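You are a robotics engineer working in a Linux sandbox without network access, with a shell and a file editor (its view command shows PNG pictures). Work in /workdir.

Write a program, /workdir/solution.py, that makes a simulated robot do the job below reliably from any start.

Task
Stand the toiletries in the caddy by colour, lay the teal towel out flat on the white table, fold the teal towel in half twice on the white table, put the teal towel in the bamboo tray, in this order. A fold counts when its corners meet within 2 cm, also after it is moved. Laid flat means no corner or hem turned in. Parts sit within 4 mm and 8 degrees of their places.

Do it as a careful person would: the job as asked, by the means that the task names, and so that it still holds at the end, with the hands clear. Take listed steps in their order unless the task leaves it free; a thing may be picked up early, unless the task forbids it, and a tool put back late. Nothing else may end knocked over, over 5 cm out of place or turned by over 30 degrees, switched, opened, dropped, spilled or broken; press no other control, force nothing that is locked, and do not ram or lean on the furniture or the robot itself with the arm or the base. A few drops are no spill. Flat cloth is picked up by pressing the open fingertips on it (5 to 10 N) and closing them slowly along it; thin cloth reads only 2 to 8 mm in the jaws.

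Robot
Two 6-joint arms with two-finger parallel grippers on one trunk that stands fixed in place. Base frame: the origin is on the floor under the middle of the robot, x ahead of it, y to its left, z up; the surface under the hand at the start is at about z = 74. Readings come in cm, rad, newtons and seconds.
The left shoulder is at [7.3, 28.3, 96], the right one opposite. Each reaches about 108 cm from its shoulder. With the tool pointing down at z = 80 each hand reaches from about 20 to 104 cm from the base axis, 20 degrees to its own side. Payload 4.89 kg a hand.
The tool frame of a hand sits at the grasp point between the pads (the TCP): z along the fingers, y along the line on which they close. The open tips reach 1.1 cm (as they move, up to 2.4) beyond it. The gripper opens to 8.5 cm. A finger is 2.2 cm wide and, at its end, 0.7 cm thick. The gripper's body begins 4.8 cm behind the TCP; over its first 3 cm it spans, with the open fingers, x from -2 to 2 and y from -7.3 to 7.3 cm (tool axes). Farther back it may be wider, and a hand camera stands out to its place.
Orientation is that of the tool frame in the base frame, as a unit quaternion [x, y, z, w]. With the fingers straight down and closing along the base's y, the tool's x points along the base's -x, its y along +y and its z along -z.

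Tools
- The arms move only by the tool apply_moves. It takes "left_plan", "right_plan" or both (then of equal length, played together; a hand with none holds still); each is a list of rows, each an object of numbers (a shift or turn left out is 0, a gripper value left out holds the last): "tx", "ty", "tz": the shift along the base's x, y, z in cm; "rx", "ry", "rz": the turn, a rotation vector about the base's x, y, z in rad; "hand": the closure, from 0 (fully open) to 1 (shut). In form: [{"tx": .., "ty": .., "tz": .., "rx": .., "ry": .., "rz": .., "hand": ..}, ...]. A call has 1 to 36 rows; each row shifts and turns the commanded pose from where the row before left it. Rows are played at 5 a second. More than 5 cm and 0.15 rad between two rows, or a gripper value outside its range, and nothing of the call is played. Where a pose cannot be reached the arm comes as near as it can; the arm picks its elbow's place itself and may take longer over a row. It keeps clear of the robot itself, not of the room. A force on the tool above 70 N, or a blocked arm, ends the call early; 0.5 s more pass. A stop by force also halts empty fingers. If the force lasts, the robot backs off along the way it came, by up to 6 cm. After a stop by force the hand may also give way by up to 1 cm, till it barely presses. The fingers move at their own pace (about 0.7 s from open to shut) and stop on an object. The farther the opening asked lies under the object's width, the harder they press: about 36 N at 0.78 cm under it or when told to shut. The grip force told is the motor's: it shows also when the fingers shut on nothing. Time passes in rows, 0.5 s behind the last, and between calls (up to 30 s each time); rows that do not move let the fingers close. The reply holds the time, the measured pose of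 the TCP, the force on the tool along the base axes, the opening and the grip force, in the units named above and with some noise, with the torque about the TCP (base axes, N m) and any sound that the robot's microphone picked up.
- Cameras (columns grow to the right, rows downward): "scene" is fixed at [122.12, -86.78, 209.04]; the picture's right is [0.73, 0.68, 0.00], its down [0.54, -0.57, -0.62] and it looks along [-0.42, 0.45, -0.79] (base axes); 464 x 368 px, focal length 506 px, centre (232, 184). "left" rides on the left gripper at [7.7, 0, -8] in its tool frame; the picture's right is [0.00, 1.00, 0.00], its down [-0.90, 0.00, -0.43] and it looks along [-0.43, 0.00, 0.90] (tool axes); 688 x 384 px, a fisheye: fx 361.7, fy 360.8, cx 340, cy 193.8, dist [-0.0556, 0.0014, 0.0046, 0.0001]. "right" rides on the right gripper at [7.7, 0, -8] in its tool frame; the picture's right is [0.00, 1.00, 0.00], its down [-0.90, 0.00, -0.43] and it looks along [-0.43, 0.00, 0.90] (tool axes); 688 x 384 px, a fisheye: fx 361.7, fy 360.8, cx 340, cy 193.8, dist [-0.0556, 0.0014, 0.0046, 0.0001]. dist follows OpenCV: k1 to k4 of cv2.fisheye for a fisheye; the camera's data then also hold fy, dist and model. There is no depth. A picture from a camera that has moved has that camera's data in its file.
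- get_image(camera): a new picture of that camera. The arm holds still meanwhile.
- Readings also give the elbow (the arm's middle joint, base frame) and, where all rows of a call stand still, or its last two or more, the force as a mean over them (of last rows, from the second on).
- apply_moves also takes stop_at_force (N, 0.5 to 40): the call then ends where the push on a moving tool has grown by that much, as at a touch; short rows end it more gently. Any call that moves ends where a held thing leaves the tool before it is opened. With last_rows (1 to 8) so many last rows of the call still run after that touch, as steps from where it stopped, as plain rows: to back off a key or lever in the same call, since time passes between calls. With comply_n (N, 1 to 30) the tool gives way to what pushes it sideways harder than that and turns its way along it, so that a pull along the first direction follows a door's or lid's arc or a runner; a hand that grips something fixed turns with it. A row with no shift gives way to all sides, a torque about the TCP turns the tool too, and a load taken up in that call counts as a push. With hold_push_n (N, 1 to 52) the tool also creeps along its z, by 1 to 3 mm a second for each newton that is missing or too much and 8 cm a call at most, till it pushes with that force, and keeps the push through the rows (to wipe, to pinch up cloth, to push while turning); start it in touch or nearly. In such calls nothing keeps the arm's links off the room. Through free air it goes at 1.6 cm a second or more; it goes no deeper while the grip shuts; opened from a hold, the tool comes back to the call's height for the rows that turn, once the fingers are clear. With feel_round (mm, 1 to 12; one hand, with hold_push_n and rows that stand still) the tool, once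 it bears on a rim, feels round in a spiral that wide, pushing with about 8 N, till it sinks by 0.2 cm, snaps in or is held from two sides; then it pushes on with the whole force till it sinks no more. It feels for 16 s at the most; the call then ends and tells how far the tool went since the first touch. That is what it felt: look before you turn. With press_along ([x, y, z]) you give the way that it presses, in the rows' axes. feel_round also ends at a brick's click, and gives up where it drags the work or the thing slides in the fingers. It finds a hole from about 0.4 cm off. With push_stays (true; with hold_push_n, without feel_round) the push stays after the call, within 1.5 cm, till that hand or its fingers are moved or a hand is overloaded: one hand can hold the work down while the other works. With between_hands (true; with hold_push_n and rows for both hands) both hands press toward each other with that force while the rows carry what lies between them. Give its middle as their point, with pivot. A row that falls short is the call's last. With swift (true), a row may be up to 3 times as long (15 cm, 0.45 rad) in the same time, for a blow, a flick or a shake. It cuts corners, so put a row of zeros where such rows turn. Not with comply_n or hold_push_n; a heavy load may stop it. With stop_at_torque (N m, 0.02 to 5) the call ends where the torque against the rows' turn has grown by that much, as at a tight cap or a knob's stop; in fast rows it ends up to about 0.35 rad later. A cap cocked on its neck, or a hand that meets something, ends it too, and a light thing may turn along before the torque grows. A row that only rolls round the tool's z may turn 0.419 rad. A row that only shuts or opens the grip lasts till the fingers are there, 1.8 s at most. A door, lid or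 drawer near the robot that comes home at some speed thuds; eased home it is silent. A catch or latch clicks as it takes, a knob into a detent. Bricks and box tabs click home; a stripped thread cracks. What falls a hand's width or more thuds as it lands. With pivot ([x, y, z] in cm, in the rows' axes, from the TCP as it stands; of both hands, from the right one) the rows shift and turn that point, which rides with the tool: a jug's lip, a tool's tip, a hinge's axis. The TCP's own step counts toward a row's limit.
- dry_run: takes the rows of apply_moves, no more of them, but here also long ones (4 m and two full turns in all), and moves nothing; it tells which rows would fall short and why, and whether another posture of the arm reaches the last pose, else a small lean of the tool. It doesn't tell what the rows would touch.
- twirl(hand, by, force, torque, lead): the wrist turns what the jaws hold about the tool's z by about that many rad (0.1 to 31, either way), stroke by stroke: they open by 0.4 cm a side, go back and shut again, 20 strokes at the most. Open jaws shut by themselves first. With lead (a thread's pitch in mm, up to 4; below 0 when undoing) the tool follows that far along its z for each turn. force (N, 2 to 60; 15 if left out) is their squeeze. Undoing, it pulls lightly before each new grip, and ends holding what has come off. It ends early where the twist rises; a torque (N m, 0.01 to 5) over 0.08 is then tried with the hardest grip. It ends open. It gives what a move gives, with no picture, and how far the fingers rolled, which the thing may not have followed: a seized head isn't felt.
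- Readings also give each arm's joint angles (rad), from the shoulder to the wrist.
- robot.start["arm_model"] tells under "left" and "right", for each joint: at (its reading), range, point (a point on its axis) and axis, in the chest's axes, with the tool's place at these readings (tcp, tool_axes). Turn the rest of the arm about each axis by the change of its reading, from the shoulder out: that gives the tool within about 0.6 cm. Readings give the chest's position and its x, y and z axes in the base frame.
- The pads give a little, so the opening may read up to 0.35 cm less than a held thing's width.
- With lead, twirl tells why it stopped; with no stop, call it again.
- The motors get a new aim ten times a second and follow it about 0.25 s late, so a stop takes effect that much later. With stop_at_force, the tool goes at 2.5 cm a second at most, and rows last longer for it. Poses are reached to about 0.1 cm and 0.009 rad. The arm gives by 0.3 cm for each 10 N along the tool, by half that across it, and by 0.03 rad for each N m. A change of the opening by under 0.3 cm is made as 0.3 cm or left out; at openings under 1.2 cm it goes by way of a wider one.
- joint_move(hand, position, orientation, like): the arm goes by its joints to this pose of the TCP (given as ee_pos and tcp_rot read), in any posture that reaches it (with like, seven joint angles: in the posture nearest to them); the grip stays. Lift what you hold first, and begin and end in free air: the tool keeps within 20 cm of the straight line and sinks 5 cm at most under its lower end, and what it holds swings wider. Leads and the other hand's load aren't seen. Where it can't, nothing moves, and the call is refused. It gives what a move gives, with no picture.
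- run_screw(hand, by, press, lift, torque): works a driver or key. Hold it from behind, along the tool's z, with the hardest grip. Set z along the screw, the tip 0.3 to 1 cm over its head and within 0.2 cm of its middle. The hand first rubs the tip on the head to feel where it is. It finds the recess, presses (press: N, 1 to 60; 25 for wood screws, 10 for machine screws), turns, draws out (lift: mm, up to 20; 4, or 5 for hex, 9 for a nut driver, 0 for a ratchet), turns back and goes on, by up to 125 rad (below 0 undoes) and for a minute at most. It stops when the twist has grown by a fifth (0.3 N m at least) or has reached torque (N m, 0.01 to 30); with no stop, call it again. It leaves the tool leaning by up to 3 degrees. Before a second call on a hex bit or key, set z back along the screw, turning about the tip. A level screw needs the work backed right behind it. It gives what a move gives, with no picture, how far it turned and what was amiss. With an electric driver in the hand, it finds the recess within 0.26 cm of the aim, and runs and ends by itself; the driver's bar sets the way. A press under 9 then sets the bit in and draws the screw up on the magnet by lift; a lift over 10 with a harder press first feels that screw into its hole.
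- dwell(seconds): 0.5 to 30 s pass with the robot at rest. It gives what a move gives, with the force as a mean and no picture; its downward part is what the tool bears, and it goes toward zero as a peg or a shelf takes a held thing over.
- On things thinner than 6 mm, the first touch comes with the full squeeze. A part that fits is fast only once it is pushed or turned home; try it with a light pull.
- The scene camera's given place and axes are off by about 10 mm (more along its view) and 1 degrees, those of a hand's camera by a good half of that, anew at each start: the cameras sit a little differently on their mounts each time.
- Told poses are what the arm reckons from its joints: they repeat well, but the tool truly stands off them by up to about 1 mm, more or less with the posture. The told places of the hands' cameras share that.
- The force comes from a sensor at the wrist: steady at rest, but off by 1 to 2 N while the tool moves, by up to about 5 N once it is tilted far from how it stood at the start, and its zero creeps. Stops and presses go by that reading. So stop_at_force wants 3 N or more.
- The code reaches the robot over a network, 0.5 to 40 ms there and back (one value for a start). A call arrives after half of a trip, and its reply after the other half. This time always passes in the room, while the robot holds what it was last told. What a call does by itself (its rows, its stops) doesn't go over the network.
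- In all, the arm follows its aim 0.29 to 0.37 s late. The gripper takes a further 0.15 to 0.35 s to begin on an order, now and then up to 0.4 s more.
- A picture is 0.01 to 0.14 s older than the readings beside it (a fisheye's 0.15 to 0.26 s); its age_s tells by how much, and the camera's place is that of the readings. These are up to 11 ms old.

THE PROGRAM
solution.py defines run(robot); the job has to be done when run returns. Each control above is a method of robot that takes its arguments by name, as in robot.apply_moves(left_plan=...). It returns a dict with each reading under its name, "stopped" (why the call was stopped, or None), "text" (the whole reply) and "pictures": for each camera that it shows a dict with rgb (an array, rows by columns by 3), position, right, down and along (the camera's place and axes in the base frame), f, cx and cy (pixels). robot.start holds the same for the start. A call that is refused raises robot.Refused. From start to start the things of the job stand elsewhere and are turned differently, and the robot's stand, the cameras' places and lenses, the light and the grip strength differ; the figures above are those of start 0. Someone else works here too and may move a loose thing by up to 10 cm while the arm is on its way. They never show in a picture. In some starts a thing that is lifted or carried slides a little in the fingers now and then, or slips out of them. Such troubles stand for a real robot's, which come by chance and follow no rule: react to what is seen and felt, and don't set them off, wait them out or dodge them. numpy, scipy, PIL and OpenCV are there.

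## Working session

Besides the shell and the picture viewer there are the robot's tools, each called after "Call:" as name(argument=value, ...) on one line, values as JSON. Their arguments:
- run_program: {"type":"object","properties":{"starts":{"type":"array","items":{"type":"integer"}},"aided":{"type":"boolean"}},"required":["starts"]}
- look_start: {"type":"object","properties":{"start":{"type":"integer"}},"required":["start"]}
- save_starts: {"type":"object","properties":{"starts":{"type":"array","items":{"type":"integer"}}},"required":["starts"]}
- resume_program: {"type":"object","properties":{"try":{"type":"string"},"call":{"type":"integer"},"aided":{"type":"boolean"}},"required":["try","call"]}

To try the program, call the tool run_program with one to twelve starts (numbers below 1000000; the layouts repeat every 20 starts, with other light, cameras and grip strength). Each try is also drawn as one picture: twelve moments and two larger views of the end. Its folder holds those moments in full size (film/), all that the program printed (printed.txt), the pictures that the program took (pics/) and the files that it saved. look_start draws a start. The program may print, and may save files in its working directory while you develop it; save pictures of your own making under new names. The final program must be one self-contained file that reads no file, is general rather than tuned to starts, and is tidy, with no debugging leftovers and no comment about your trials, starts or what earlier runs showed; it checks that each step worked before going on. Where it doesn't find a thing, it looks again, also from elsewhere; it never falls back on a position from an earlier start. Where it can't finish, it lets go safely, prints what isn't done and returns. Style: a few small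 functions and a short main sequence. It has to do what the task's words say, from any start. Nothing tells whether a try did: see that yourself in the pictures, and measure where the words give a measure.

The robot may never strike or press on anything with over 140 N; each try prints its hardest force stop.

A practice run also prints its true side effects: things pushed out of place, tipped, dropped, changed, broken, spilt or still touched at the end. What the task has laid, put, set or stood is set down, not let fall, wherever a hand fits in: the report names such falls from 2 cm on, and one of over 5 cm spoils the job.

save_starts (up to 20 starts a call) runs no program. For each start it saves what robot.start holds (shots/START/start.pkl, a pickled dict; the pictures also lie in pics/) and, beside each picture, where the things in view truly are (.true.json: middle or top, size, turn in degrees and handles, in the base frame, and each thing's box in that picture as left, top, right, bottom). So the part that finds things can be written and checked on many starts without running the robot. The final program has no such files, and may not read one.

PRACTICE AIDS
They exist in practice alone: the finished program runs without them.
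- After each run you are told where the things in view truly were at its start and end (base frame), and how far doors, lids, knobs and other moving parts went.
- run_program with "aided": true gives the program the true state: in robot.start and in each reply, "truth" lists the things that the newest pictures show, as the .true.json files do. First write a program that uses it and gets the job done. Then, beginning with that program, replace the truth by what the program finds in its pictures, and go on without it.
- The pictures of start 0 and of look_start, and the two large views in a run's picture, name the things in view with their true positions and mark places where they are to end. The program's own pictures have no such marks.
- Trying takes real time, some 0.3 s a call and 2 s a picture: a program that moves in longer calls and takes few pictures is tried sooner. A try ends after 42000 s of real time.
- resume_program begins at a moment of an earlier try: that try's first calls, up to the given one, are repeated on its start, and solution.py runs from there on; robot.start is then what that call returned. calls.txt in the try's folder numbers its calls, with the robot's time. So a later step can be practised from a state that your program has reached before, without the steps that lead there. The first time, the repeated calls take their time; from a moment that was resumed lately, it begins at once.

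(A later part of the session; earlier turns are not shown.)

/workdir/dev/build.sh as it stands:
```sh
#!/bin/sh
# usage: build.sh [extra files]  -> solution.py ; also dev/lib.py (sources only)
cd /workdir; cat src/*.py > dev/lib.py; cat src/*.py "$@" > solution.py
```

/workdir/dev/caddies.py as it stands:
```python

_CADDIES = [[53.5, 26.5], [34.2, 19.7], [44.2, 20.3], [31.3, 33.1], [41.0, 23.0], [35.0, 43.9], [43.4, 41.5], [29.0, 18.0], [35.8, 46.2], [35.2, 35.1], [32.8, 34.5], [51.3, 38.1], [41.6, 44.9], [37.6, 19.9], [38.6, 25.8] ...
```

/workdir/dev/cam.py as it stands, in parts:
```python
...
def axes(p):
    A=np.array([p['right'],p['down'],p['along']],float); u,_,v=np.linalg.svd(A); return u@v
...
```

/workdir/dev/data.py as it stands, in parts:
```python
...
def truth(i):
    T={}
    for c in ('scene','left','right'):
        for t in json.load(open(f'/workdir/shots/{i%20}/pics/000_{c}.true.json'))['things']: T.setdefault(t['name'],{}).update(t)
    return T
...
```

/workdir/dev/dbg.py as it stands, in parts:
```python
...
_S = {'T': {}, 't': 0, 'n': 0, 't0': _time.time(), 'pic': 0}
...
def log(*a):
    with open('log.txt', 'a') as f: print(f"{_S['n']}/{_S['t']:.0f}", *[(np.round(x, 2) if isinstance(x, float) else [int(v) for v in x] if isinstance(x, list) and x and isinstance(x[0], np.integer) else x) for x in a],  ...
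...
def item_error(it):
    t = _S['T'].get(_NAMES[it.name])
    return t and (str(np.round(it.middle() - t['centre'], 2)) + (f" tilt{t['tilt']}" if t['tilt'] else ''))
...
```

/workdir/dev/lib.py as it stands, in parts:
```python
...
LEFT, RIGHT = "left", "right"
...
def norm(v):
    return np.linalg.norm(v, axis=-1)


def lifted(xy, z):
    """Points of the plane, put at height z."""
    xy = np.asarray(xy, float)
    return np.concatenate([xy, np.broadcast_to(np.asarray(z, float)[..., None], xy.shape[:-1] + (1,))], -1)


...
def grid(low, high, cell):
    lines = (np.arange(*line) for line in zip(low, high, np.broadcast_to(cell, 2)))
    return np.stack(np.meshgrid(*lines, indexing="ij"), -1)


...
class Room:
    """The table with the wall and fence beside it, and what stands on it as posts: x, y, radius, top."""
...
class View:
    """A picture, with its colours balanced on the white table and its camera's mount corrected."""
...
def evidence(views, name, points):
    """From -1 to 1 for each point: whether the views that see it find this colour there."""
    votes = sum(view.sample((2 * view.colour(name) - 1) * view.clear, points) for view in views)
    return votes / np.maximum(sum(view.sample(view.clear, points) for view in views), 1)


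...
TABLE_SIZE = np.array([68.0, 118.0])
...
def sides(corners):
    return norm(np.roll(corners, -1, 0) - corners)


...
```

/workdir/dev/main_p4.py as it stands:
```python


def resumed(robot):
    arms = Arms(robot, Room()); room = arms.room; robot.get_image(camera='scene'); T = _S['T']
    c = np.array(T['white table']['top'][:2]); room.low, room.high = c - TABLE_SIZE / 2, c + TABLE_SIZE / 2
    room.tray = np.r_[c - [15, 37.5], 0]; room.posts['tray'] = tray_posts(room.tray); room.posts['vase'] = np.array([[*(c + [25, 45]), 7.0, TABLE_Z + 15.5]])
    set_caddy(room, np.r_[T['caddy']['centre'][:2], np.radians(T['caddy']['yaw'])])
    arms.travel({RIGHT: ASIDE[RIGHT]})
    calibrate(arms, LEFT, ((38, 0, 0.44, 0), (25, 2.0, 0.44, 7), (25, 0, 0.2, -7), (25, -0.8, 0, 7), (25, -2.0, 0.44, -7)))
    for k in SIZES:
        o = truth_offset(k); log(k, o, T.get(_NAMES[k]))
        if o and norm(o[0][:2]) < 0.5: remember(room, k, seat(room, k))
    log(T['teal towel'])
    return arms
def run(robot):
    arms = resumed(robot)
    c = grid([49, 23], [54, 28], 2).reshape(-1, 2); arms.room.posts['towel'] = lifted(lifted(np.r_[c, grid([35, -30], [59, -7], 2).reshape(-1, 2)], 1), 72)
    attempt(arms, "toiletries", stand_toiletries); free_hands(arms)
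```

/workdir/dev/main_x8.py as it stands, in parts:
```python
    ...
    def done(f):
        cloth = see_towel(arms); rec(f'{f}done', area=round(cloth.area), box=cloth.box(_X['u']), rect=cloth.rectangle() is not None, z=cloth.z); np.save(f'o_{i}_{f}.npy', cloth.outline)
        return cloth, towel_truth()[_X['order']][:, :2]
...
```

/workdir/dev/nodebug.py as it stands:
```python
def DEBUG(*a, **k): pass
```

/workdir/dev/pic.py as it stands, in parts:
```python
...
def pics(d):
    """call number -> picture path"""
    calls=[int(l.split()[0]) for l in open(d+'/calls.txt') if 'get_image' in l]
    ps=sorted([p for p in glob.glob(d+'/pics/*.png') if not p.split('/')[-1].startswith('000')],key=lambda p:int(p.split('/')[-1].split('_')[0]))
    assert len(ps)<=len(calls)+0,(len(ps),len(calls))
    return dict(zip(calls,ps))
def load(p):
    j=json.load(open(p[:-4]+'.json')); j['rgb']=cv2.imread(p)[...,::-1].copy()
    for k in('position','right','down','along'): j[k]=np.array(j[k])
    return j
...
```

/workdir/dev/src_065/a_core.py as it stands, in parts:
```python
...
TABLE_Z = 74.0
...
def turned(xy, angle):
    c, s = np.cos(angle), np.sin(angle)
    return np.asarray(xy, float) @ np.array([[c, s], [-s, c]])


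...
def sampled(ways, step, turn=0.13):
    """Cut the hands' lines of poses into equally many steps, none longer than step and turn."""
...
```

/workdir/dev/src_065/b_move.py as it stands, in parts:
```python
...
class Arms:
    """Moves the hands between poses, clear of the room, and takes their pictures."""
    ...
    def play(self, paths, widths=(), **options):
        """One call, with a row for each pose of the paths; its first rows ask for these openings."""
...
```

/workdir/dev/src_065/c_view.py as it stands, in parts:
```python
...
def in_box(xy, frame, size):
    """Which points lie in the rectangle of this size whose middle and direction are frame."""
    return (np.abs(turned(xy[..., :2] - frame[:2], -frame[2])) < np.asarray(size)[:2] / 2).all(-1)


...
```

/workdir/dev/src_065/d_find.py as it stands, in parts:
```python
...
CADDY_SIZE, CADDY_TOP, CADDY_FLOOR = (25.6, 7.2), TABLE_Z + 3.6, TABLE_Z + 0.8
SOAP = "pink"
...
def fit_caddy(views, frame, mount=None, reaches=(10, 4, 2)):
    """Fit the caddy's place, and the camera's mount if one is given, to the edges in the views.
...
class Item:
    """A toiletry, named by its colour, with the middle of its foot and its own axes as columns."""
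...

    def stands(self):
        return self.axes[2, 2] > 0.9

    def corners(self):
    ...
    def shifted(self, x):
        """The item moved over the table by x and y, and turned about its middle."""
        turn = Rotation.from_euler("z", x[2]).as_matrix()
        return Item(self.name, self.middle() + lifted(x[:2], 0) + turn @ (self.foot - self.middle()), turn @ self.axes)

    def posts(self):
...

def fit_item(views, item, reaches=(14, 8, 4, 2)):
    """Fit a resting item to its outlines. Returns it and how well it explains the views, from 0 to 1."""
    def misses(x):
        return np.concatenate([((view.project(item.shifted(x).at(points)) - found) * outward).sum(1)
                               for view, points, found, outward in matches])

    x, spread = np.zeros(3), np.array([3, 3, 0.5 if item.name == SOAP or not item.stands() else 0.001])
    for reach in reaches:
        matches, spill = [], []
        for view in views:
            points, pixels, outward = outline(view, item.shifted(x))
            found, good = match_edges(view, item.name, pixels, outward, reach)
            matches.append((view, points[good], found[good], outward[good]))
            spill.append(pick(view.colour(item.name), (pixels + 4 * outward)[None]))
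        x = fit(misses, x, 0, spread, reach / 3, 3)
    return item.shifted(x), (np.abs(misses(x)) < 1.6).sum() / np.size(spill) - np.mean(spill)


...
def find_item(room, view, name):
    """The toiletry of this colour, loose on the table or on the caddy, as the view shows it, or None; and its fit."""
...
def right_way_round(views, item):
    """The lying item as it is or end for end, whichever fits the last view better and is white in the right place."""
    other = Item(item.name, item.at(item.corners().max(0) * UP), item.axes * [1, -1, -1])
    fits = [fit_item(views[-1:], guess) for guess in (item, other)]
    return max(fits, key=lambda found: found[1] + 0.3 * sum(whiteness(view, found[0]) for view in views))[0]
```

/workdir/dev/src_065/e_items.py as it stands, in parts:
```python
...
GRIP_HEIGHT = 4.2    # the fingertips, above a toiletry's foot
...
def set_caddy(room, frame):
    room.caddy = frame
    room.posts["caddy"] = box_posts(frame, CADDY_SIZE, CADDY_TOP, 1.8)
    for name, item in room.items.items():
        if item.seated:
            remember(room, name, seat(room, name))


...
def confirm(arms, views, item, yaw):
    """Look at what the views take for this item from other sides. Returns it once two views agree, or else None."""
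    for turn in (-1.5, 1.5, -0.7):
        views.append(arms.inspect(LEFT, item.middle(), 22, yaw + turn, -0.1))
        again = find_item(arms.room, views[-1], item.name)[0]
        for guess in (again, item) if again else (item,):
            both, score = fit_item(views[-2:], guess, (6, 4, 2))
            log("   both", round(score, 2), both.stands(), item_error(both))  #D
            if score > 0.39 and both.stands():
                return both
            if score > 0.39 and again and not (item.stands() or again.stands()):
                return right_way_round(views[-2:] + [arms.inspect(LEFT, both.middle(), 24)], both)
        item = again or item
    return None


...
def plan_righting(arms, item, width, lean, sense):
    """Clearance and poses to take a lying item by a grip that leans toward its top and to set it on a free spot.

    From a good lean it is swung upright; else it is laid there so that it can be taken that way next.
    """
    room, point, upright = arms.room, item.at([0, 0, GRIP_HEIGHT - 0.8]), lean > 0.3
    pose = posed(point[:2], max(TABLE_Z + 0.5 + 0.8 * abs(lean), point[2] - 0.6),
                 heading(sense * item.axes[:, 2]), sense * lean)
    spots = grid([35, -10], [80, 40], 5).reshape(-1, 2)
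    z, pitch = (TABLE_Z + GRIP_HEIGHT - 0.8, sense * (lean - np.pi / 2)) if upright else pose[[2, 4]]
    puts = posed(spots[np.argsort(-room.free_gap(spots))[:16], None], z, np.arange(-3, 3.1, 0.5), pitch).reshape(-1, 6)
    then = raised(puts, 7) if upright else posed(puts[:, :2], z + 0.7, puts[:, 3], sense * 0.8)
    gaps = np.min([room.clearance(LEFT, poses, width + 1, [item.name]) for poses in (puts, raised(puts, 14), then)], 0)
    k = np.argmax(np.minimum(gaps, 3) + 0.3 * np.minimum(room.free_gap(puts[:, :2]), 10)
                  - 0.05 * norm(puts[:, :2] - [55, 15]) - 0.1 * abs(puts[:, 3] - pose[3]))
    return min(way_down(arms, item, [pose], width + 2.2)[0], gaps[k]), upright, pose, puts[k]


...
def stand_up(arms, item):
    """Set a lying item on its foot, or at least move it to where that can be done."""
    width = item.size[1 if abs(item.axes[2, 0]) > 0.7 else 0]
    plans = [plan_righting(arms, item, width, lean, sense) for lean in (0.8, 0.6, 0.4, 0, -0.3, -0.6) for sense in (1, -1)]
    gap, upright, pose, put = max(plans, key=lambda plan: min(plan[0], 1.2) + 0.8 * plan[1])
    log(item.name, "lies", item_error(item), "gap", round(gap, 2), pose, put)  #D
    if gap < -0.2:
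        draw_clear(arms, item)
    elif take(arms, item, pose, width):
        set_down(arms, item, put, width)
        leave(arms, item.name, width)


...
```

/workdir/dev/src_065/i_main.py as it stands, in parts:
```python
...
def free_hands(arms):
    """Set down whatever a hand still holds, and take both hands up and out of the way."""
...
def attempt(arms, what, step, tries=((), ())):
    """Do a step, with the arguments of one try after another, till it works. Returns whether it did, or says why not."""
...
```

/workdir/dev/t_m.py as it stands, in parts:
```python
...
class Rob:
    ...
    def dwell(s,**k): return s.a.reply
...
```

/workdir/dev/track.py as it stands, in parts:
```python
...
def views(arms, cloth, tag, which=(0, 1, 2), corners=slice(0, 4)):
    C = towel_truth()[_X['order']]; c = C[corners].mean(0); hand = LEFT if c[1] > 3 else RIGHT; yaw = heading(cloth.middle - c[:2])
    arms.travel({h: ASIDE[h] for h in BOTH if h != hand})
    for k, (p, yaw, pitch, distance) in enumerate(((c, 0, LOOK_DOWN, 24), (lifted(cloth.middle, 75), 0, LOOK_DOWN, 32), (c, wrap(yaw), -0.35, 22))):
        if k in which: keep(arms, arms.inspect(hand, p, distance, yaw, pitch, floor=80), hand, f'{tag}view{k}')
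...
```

```bash
cd /workdir && python - <<'E'
def rep(p,*pairs):
    s=open(p).read()
    for a,b in pairs:
        assert s.count(a)==1,(p,a)
        s=s.replace(a,b)
    open(p,'w').write(s)
rep('src/d_find.py',
('return self.axes[2, 2] > 0.9\n','return self.tilt() < 0.15\n'),
('    def stands(self):\n','    def tilt(self):\n        return np.arctan2(norm(self.axes[:2, 2]), self.axes[2, 2])\n\n    def stands(self):\n'),
('''        """The item moved over the table by x and y, and turned about its middle."""
        turn = Rotation.from_euler("z", x[2]).as_matrix()
        return Item(self.name, self.middle() + lifted(x[:2], 0) + turn''','''        """The item moved by the first half of x, and turned about its middle by the other."""
        turn = Rotation.from_rotvec(x[3:]).as_matrix()
        return Item(self.name, self.middle() + x[:3] + turn'''),
('''def fit_item(views, item, reaches=(14, 8, 4, 2)):
    """Fit a resting item to its outlines. Returns it and how well it explains the views, from 0 to 1."""
''','''def fit_item(views, item, reaches=(14, 8, 4, 2), free=False):
    """Fit an item to its outlines; unless free, it keeps its height and tilt. Returns it and its fit, from 0 to 1."""
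'''),
('''    x, spread = np.zeros(3), np.array([3, 3, 0.5 if item.name == SOAP or not item.stands() else 0.001])
''','''    turns = item.name == SOAP or not item.stands()
    x, spread = np.zeros(6), np.array([3, 3, 3 * free, 0.5 * free, 0.5 * free, 0.5 * turns]) + 1e-5
'''),
)
s=open('src/d_find.py').read()
s+='''

def find_leaning(views, near):
    """The toiletry round about this guess, at whatever tilt and height all these views show it; or None."""
    points = near.middle() + lifted([grid([-8, -8], [8, 8], 0.5).reshape(-1, 2)] * 21, np.c_[-4:6:21j])
    shown = evidence(views, near.name, points)
    middle = points[shown > shown.max() - 0.2].mean(0)
    turns = Rotation.from_euler("zyz", list(itertools.product((0, np.pi / 2), (1.0, 2.1), np.arange(6) * np.pi / 3)))
    fits = [fit_item(views, Item(near.name, middle - 3.4 * axes[:, 2], axes), free=True) for axes in turns.as_matrix()]
    item, score = max(fits, key=lambda found: found[1])
    log("   leaning", round(score, 2), round(item.tilt(), 2), item.middle(), item_error(item))  #D
    return right_way_round(views, item) if score > 0.39 else None
'''
open('src/d_find.py','w').write(s)
rep('src/e_items.py',
('''from other sides. Returns it once two views agree, or else None."""''','''from other sides. Returns it once the views agree, or else None."""'''),
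('''        item = again or item
    return None
''','''        item = again or item
    return find_leaning(views[1:], item)
'''),
('to take a lying item by a grip','to take a fallen item by a grip'),
('GRIP_HEIGHT - 0.8]), lean > 0.3','GRIP_HEIGHT - 0.8]), item.tilt() - lean < 1.27'),
('sense * (lean - np.pi / 2)','sense * (lean - item.tilt())'),
('''    """Set a lying item on its foot, or at least move it to where that can be done."""
    width = item.size[1 if abs(item.axes[2, 0]) > 0.7 else 0]
    plans = [plan_righting(arms, item, width, lean, sense) for lean in (0.8, 0.6, 0.4, 0, -0.3, -0.6) for sense in (1, -1)]
''','''    """Set an item that lies or leans on its foot, or at least move it to where that can be done."""
    width = item.size[np.abs(item.axes[2, :2]).argmin()]
    leans = [lean for lean in (0.8, 0.6, 0.4, 0, -0.3, -0.6) if lean < item.tilt() - 0.5]
    plans = [plan_righting(arms, item, width, lean, sense) for lean in leans for sense in (1, -1)]
'''.replace("Set an item that lies or leans on its foot","Set a lying or leaning item on its foot")),
)
E
cat src/*.py > dev/lib.py
cat > dev/t_49.py <<'E'
import sys,time,glob; sys.path.insert(0,'dev')
import lib; from lib import *
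from pic import load,pics
from data import truth
np.set_printoptions(precision=2,suppress=True,linewidth=200)
lib.log=print; lib.item_error=lambda it: it.middle()-[47.9,29.6,78.4]
d='runs/065_start160'; P=pics(d); T=truth(0)
fr,M,cnt=fit_caddy([View(load(P[k])) for k in (34,38,42,46,50)],np.array([53.5,26.5,np.radians(-87)]),np.zeros(6),(20,10,4,2)); print(fr,M,cnt)
room=Room(); c=np.array([70,-10]); room.low,room.high=c-TABLE_SIZE/2,c+TABLE_SIZE/2; set_caddy(room,fr)
ks=[k for k in P if 188<=k<=312]; V={k:View(load(P[k]),M) for k in ks}; F={}
for k in ks:
    t=time.time(); it,sc=F[k]=find_item(room,V[k],'teal'); print(k,V[k].position.round(),round(sc,2),it and (it.stands(),it.middle()),round(time.time()-t,2))
for i,k in enumerate(ks[:-3]):
    if V[k].position[2]>105 and V[ks[i+1]].position[2]<105:
        near=[F[j][0] for j in ks[i:i+4] if F[j][0]][-1]; t=time.time()
        it=find_leaning([V[j] for j in ks[i+1:i+4]],near); print(k,it and (it.middle(),it.axes[:,2]),round(time.time()-t,1))
E
python dev/t_49.py
```

```text
[53.49 26.5  -1.51] [ 0.09  0.09  0.38 -0.    0.01  0.  ] [np.int64(188), np.int64(163), np.int64(188), np.int64(164), np.int64(150)]
188 [37. 26. 99.] 0.3 None 0.31
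192 [ 31.  40. 113.] 0.56 (np.False_, array([46.95, 29.32, 75.8 ])) 0.31
196 [52. 39. 99.] 0.3 None 0.34
200 [41. 20. 99.] 0.3 None 0.32
204 [43. 39. 99.] 0.33 (np.False_, array([46.51, 29.27, 75.8 ])) 0.32
208 [ 35.  26. 112.] 0.68 (np.False_, array([46.72, 29.87, 75.8 ])) 0.29
212 [46. 41. 99.] 0.41 (np.False_, array([46.29, 29.22, 75.8 ])) 0.29
216 [45. 19. 99.] 0.42 (np.False_, array([46.3 , 30.44, 75.8 ])) 0.31
220 [38. 38. 99.] 0.35 (np.False_, array([ 46.94, -27.39,  75.8 ])) 0.45
224 [ 66.  26. 112.] 0.3 None 0.15
228 [ 35.  -3. 112.] 0.48 (np.False_, array([46.61, 30.92, 75.8 ])) 0.46
232 [46. 42. 99.] 0.43 (np.False_, array([46.26, 29.12, 75.8 ])) 0.32
236 [45. 18. 99.] 0.4 (np.False_, array([46.34, 30.44, 75.8 ])) 0.33
240 [38. 37. 99.] 0.31 (np.False_, array([ 46.87, -24.15,  75.8 ])) 0.48
244 [ 66.  -3. 112.] 0.3 None 0.0
248 [ 31. -27. 108.] 0.3 None 0.0
252 [ 56. -24. 102.] 0.3 None 0.0
256 [ 45.  36. 102.] 0.39 (np.False_, array([46.18, 29.5 , 75.8 ])) 0.31
260 [ 59.  40. 102.] 0.3 None 0.33
264 [ 45.  36. 102.] 0.4 (np.False_, array([46.19, 29.44, 75.8 ])) 0.33
268 [ 37.  26. 100.] 0.3 None 0.32
272 [ 31.  40. 113.] 0.56 (np.False_, array([47.03, 29.28, 75.8 ])) 0.32
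276 [52. 39. 99.] 0.35 (np.False_, array([47.94, 28.19, 75.8 ])) 0.3
280 [42. 19. 99.] 0.36 (np.False_, array([46.53, 30.41, 75.8 ])) 0.3
284 [43. 40. 99.] 0.32 (np.False_, array([46.5 , 29.19, 75.8 ])) 0.3
288 [ 35.  26. 112.] 0.69 (np.False_, array([46.66, 29.85, 75.8 ])) 0.3
292 [46. 41. 99.] 0.43 (np.False_, array([46.28, 29.22, 75.8 ])) 0.3
296 [45. 19. 99.] 0.4 (np.False_, array([46.32, 30.44, 75.8 ])) 0.31
300 [38. 37. 99.] 0.33 (np.False_, array([ 46.86, -24.04,  75.8 ])) 0.47
304 [ 66.  26. 112.] 0.3 None 0.16
308 [ 35.  -3. 112.] 0.48 (np.False_, array([46.63, 30.97, 75.8 ])) 0.45
312 [46. 42. 99.] 0.45 (np.False_, array([46.27, 29.14, 75.8 ])) 0.31
   leaning 0.76 0.85 [48.1  29.59 78.65] [ 0.2  -0.01  0.25]
192 (array([48.11, 29.57, 78.65]), array([ 0.75, -0.07,  0.66])) 3.7
   leaning 0.16 1.53 [ 46.95 -28.33  75.54] [ -0.95 -57.93  -2.86]
208 None 3.5
   leaning 0.15 1.58 [ 46.57 -25.69  76.41] [ -1.33 -55.29  -1.99]
228 None 3.6
   leaning 0.3 0.6 [47.39 30.2  79.67] [-0.51  0.6   1.27]
248 None 3.7
   leaning 0.76 0.85 [48.07 29.58 78.64] [ 0.17 -0.02  0.24]
272 (array([48.08, 29.55, 78.64]), array([ 0.75, -0.07,  0.66])) 3.7
   leaning 0.15 2.26 [ 46.99 -25.3   75.15] [ -0.91 -54.9   -3.25]
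288 None 3.5
```

```bash
cd /workdir && cat > dev/rep.py <<'E'
def rep(p,*pairs):
    s=open(p).read()
    for a,b in pairs:
        assert s.count(a)==1,(p,a)
        s=s.replace(a,b)
    open(p,'w').write(s)
E
python - <<'E'
import sys; sys.path.insert(0,'dev')
from rep import rep
rep('src/e_items.py',
('''    """Look at what the views take for this item from other sides. Returns it once the views agree, or else None."""
''','''    """Look at what the views take for this item from other sides. Returns it once they agree, or else None."""
    first = item
'''),
('find_leaning(views[1:], item)','find_leaning(views, first)'))
s=open('dev/main_p4.py').read()
s=s[:s.index('def run')]+'''def run(robot):
    arms = resumed(robot)
    c = np.array(_S['T']['teal towel']['centre'][:2]); arms.room.posts['towel'] = lifted(lifted(grid(c - 12, c + 12, 2).reshape(-1, 2), 1), 72)
    attempt(arms, "toiletries", stand_toiletries); free_hands(arms)
'''
open('dev/main_p4.py','w').write(s)
E
cat dev/main_drop.py; sh dev/build.sh dev/caddies.py dev/head.py dev/track.py dev/nodebug.py dev/main_p4.py dev/dbg.py
```

```text
_line_up = line_up
_DROP = {}
def line_up(arms, name, put, width):
    rng = _DROP.setdefault('rng', np.random.default_rng(int(arms.room.caddy[0] * 1000)))
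    todo = _DROP.setdefault('todo', [SOAP, SOAP] + list(rng.permutation(list(SIZES)[1:])[:2]))
    if name in todo:
        todo.remove(name)
        a = at_height(arms.pose[LEFT], CRUISE_Z); b = at_height(put, CRUISE_Z)
        p = a + rng.uniform(0, 0.8) * (b - a)
        arms.travel({LEFT: p}, step=2.2)
        q = p + [0, 0, 0, 0, *rng.uniform(-0.3, 0.3, 2)]
        if arms.room.clearance(LEFT, q).min() > 1: arms.move({LEFT: [q]})
        arms.grip([LEFT], [width + 1.5] * 4)
        log("DROPPED", name, p)
        raise Trouble("dropped")
    return _line_up(arms, name, put, width)


def run(robot):
    arms = Arms(robot, Room())
    if attempt(arms, "the whole job", survey):
        attempt(arms, "standing the toiletries in the caddy", stand_toiletries)
    free_hands(arms)
```

Call:
resume_program(try="065_start160", call=188, aided=true)

```text
start 160: the program ran to its end; ended at 363 s after 63 calls; force stops 0; side effects: none; picture: runs/066_start160/film.png
truly, at the start (base frame, cm): caddy middle [53.5, 26.5, 75.8], turned -87.0 degrees; shampoo miniature middle [44.2, 26.5, 79.0], turned -8.0 degrees; shower gel miniature middle [38.0, 17.0, 78.6], turned -147.0 degrees; lotion miniature middle [75.9, 38.1, 78.4], turned -94.0 degrees; after-sun miniature middle [61.9, 33.8, 78.2], turned 87.0 degrees; wrapped soap middle [68.6, 44.4, 77.3], turned 148.0 degrees; teal towel middle [53.4, -20.9, 76.0], its own corners [[47.6, -11.0, 74.5], [45.4, -21.9, 74.6], [45.0, -33.8, 74.7], [49.4, -13.0, 79.0]], 28% lying open; white table top [70.0, -10.0, 74.0], turned -90.0 degrees; bamboo tray top [55.0, -47.5, 74.5], turned -90.0 degrees; bamboo tray middle [55.0, -47.5, 75.2], turned -90.0 degrees
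truly, at the end (base frame, cm): caddy middle [53.5, 26.5, 75.8], turned -87.0 degrees; shampoo miniature middle [47.9, 29.6, 78.4], turned -22.0 degrees; shower gel miniature middle [53.1, 31.6, 79.4], turned -147.0 degrees; lotion miniature middle [53.6, 26.5, 79.2], turned -94.0 degrees; after-sun miniature middle [53.8, 21.5, 79.0], turned 87.0 degrees; wrapped soap middle [54.1, 16.6, 78.1], turned -87.0 degrees; teal towel middle [53.4, -20.9, 76.0], its own corners [[47.6, -11.0, 74.5], [45.4, -21.9, 74.6], [45.0, -33.8, 74.7], [49.4, -13.0, 79.0]], 28% lying open; white table top [70.0, -10.0, 74.0], turned -90.0 degrees; bamboo tray top [55.0, -47.5, 74.5], turned -90.0 degrees; bamboo tray middle [55.0, -47.5, 75.2], turned -90.0 degrees
EXC ^^^^^^^^^^^^^^^^^^^^^^^^^^^^^^^^^^^^^^^^^^^^^^^^^^^^^^^^^^^^^^^^^^^^^^^^^^^^^^^^^^^^^^^^^^^^^^^^^^^^^^
  File "solution.py", line 843, in calibrate
    raise Trouble(f"the {hand} camera does not get a good look at the caddy")
<run_path>.Trouble: the left camera does not get a good look at the caddy
```

```bash
cd /workdir && python - <<'E'
import sys; sys.path.insert(0,'dev')
from lib import *
from pic import load,pics
P=pics('runs/065_start160')
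fr,M,cnt=fit_caddy([View(load(P[k])) for k in (34,38,42,46,50)],np.array([53.5,26.5,np.radians(-87)]),np.zeros(6),(20,10,4,2))
s=open('dev/main_p4.py').read()
import re
s=re.sub(r'    calibrate\(.*\n',f'    arms.mount[LEFT] = np.array({M.tolist()})\n',s)
open('dev/main_p4.py','w').write(s)
E
sh dev/build.sh dev/caddies.py dev/head.py dev/track.py dev/nodebug.py dev/main_p4.py dev/dbg.py
```

```text
(no output)
```

Call:
resume_program(try="065_start160", call=188, aided=true)

```text
start 160: the program ran to its end; ended at 416 s after 77 calls; force stops 0; side effects: none; picture: runs/067_start160/film.png
truly, at the start (base frame, cm): caddy middle [53.5, 26.5, 75.8], turned -87.0 degrees; shampoo miniature middle [44.2, 26.5, 79.0], turned -8.0 degrees; shower gel miniature middle [38.0, 17.0, 78.6], turned -147.0 degrees; lotion miniature middle [75.9, 38.1, 78.4], turned -94.0 degrees; after-sun miniature middle [61.9, 33.8, 78.2], turned 87.0 degrees; wrapped soap middle [68.6, 44.4, 77.3], turned 148.0 degrees; teal towel middle [53.4, -20.9, 76.0], its own corners [[47.6, -11.0, 74.5], [45.4, -21.9, 74.6], [45.0, -33.8, 74.7], [49.4, -13.0, 79.0]], 28% lying open; white table top [70.0, -10.0, 74.0], turned -90.0 degrees; bamboo tray top [55.0, -47.5, 74.5], turned -90.0 degrees; bamboo tray middle [55.0, -47.5, 75.2], turned -90.0 degrees
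truly, at the end (base frame, cm): caddy middle [53.5, 26.5, 75.8], turned -87.0 degrees; shampoo miniature middle [52.9, 36.6, 79.8], turned 22.0 degrees; shower gel miniature middle [53.1, 31.6, 79.4], turned -147.0 degrees; lotion miniature middle [53.6, 26.5, 79.2], turned -94.0 degrees; after-sun miniature middle [53.8, 21.5, 79.0], turned 87.0 degrees; wrapped soap middle [54.1, 16.6, 78.1], turned -87.0 degrees; teal towel middle [53.4, -20.9, 76.0], its own corners [[47.6, -11.0, 74.5], [45.4, -21.9, 74.6], [45.0, -33.8, 74.7], [49.4, -13.0, 79.0]], 28% lying open; white table top [70.0, -10.0, 74.0], turned -90.0 degrees; bamboo tray top [55.0, -47.5, 74.5], turned -90.0 degrees; bamboo tray middle [55.0, -47.5, 75.2], turned -90.0 degrees
```

```bash
cd /workdir && cp dev/solution_cand3.py solution.py; cat runs/067_start160/log.txt | cut -c1-260
```

```text
3/290 pink (array([-0.08,  0.08,  0.8 ]), 0, 0.0) {'name': 'wrapped soap', 'centre': [54.1, 16.6, 78.1], 'size': [2.2, 4.8, 6.6], 'yaw': -87.0, 'tilt': 0, 'foot_top_z': [74.8, 81.4]}
3/290 yellow (array([0.01, 0.04, 0.8 ]), 0, '') {'name': 'after-sun miniature', 'centre': [53.8, 21.5, 79.0], 'size': [2.8, 2.8, 8.4], 'yaw': 87.0, 'tilt': 0, 'foot_top_z': [74.8, 83.2]}
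3/290 purple (array([0.01, 0.1 , 0.8 ]), 0, '') {'name': 'lotion miniature', 'centre': [53.6, 26.5, 79.2], 'size': [3.0, 3.0, 8.8], 'yaw': -94.0, 'tilt': 0, 'foot_top_z': [74.8, 83.6]}
3/290 orange (array([-0.11, -0.13,  0.8 ]), 0, '') {'name': 'shower gel miniature', 'centre': [53.1, 31.6, 79.4], 'size': [3.2, 3.2, 9.2], 'yaw': -147.0, 'tilt': 0, 'foot_top_z': [74.8, 84.0]}
3/290 teal (array([ 6.61, -5.43, -0.4 ]), 50, '') {'name': 'shampoo miniature', 'centre': [47.9, 29.6, 78.4], 'size': [3.6, 3.6, 10.0], 'yaw': -22.0, 'tilt': 50, 'foot_top_z': [73.6, 83.3]}
3/290 {'name': 'teal towel', 'centre': [53.4, -20.9, 76.0], 'corners': [[62.3, -14.1, 75.2], [47.6, -11.0, 74.5], [45.0, -33.8, 74.7], [53.5, -34.4, 74.3]], 'top_z': 79.2, 'own_corners': [[47.6, -11.0, 74.5], [45.4, -21.9, 74.6], [45.0, -33.8, 74.7], [49.4, -1
11/297    both 0.25 False [-1.57 -0.39 -2.6 ] tilt50
11/297    both 0.32 False [-1.32  0.25 -2.6 ] tilt50
15/304    both 0.23 False [-1.58  0.85 -2.6 ] tilt50
15/304    both 0.27 False [-1.6  -0.37 -2.6 ] tilt50
19/310    both 0.21 False [ -0.97 -56.95  -2.6 ] tilt50
19/310    both 0.19 False [-1.57  0.84 -2.6 ] tilt50
19/310    leaning 0.8 0.85 [48.09 29.58 78.6 ] [ 0.19 -0.02  0.2 ] tilt50
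19/310 teal lies [ 0.17 -0.02  0.2 ] tilt50 gap 1.1 [46.88 29.68 76.94 -0.08  0.    0.  ] [65.    5.   77.4   0.5  -0.85  0.  ]
23/320    over 0.79 [ 0.16 -0.02  0.2 ] tilt50
25/327    grip 3.45 3.6
27/335    carried [13 13 13 13 13 13 13 13 13 12 12 12 12 12 12 12 10 10 10  6  1  1] 3.45 [64.97  5.06 79.55  0.5  -0.85  0.  ]
38/350    both 0.72 True [ 0.02 -0.02  0.  ]
46/359    both 0.72 True [ 0.03 -0.03  0.  ]
46/359 teal [ 0.03 -0.03  0.  ] gap 1.6 [64.53  4.77 78.2  -1.31  0.2   0.  ] [52.98 36.49 79.   -1.31  0.2   0.  ] 3.6
50/363    over 0.73 [-0.02 -0.07  0.  ]
52/369    grip 3.47 3.6
54/376    carried [1 1 1 1 1 1 1 1 1 1 1 1 1 1 1 1 1 1 1 1 1 1 6 6 6 6 6 6 6] 3.47 [53.04 36.48 84.37 -1.31  0.2   0.01]
57/378    look 2.6 [32]
60/381    look 5.0 [33]
63/385    look 9.0 [42]
63/385    caddy 42 [ 0.2  -0.01  1.28]
67/404    down -2.8 (array([-0.02, -0.08,  0.8 ]), 0, '')
74/414    caddy 55 [-0.03 -0.03 -0.18]
74/414    seated [1.  1.  1.  1.  1.  1.  1.  1.  1.  0.1 1.  1.  1.  1.  1.  1.  1.  1. ] [0.22 0.13 0.  ] 0.35 0.4 (array([-0.12, -0.07,  0.8 ]), 0, '')
77/416 wall 108
```

```bash
cd /workdir && cat > dev/main_drop2.py <<'E'


_move, _line_up, _DROP = Arms.move, line_up, {'on': None, 'n': collections.Counter()}
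def line_up(arms, item, put, width):
    rng = _DROP.setdefault('rng', np.random.default_rng(int(arms.room.caddy[0] * 1000) + SEED))
    if _DROP['n'][item.name] < 1 + (rng.random() < 0.3):
        _DROP['n'][item.name] += 1; _DROP['on'] = item.name, width
    try: return _line_up(arms, item, put, width)
    finally: _DROP['on'] = None
def move(arms, ways, step=4.2, width=None, persist=True, **options):
    if _DROP['on'] and not persist:
        (name, w), rng = _DROP['on'], _DROP['rng']; _DROP['on'] = None
        path = sampled([np.vstack([arms.pose[LEFT], ways[LEFT]])], step)[0, 1:]
        near = 0.05 + in_box(path[:, :2], arms.room.caddy, np.add(CADDY_SIZE, 16)); k = rng.choice(len(path), p=near / near.sum())
        if k > 25: _move(arms, {LEFT: path[:k - 10]}, 1.7); path, k = path[k - 10:], 10
        path = np.vstack([path, path[-1:], path[-1:]])[:k + 2]
        arms.play({LEFT: path}, [w - 0.8] * max(k - 1, 0) + [w + 0.7]); arms.reply = arms.robot.dwell(seconds=1.0)
        log("DROPPED", name, turned(path[k, :2] - arms.room.caddy[:2], -arms.room.caddy[2]), path[k, 2] - TABLE_Z - GRIP_HEIGHT)
        return None
    return _move(arms, ways, step, width, persist, **options)
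Arms.move = move
SEED = 0

def run(robot):
    arms = Arms(robot, Room())
    if attempt(arms, "the whole job", survey):
        log('MOUNT', arms.mount[LEFT].tolist())
        attempt(arms, "standing the toiletries in the caddy", stand_toiletries, [()])
    free_hands(arms)
E
sh dev/build.sh dev/caddies.py dev/head.py dev/track.py dev/nodebug.py dev/main_drop2.py dev/dbg.py
```

```text
(no output)
```

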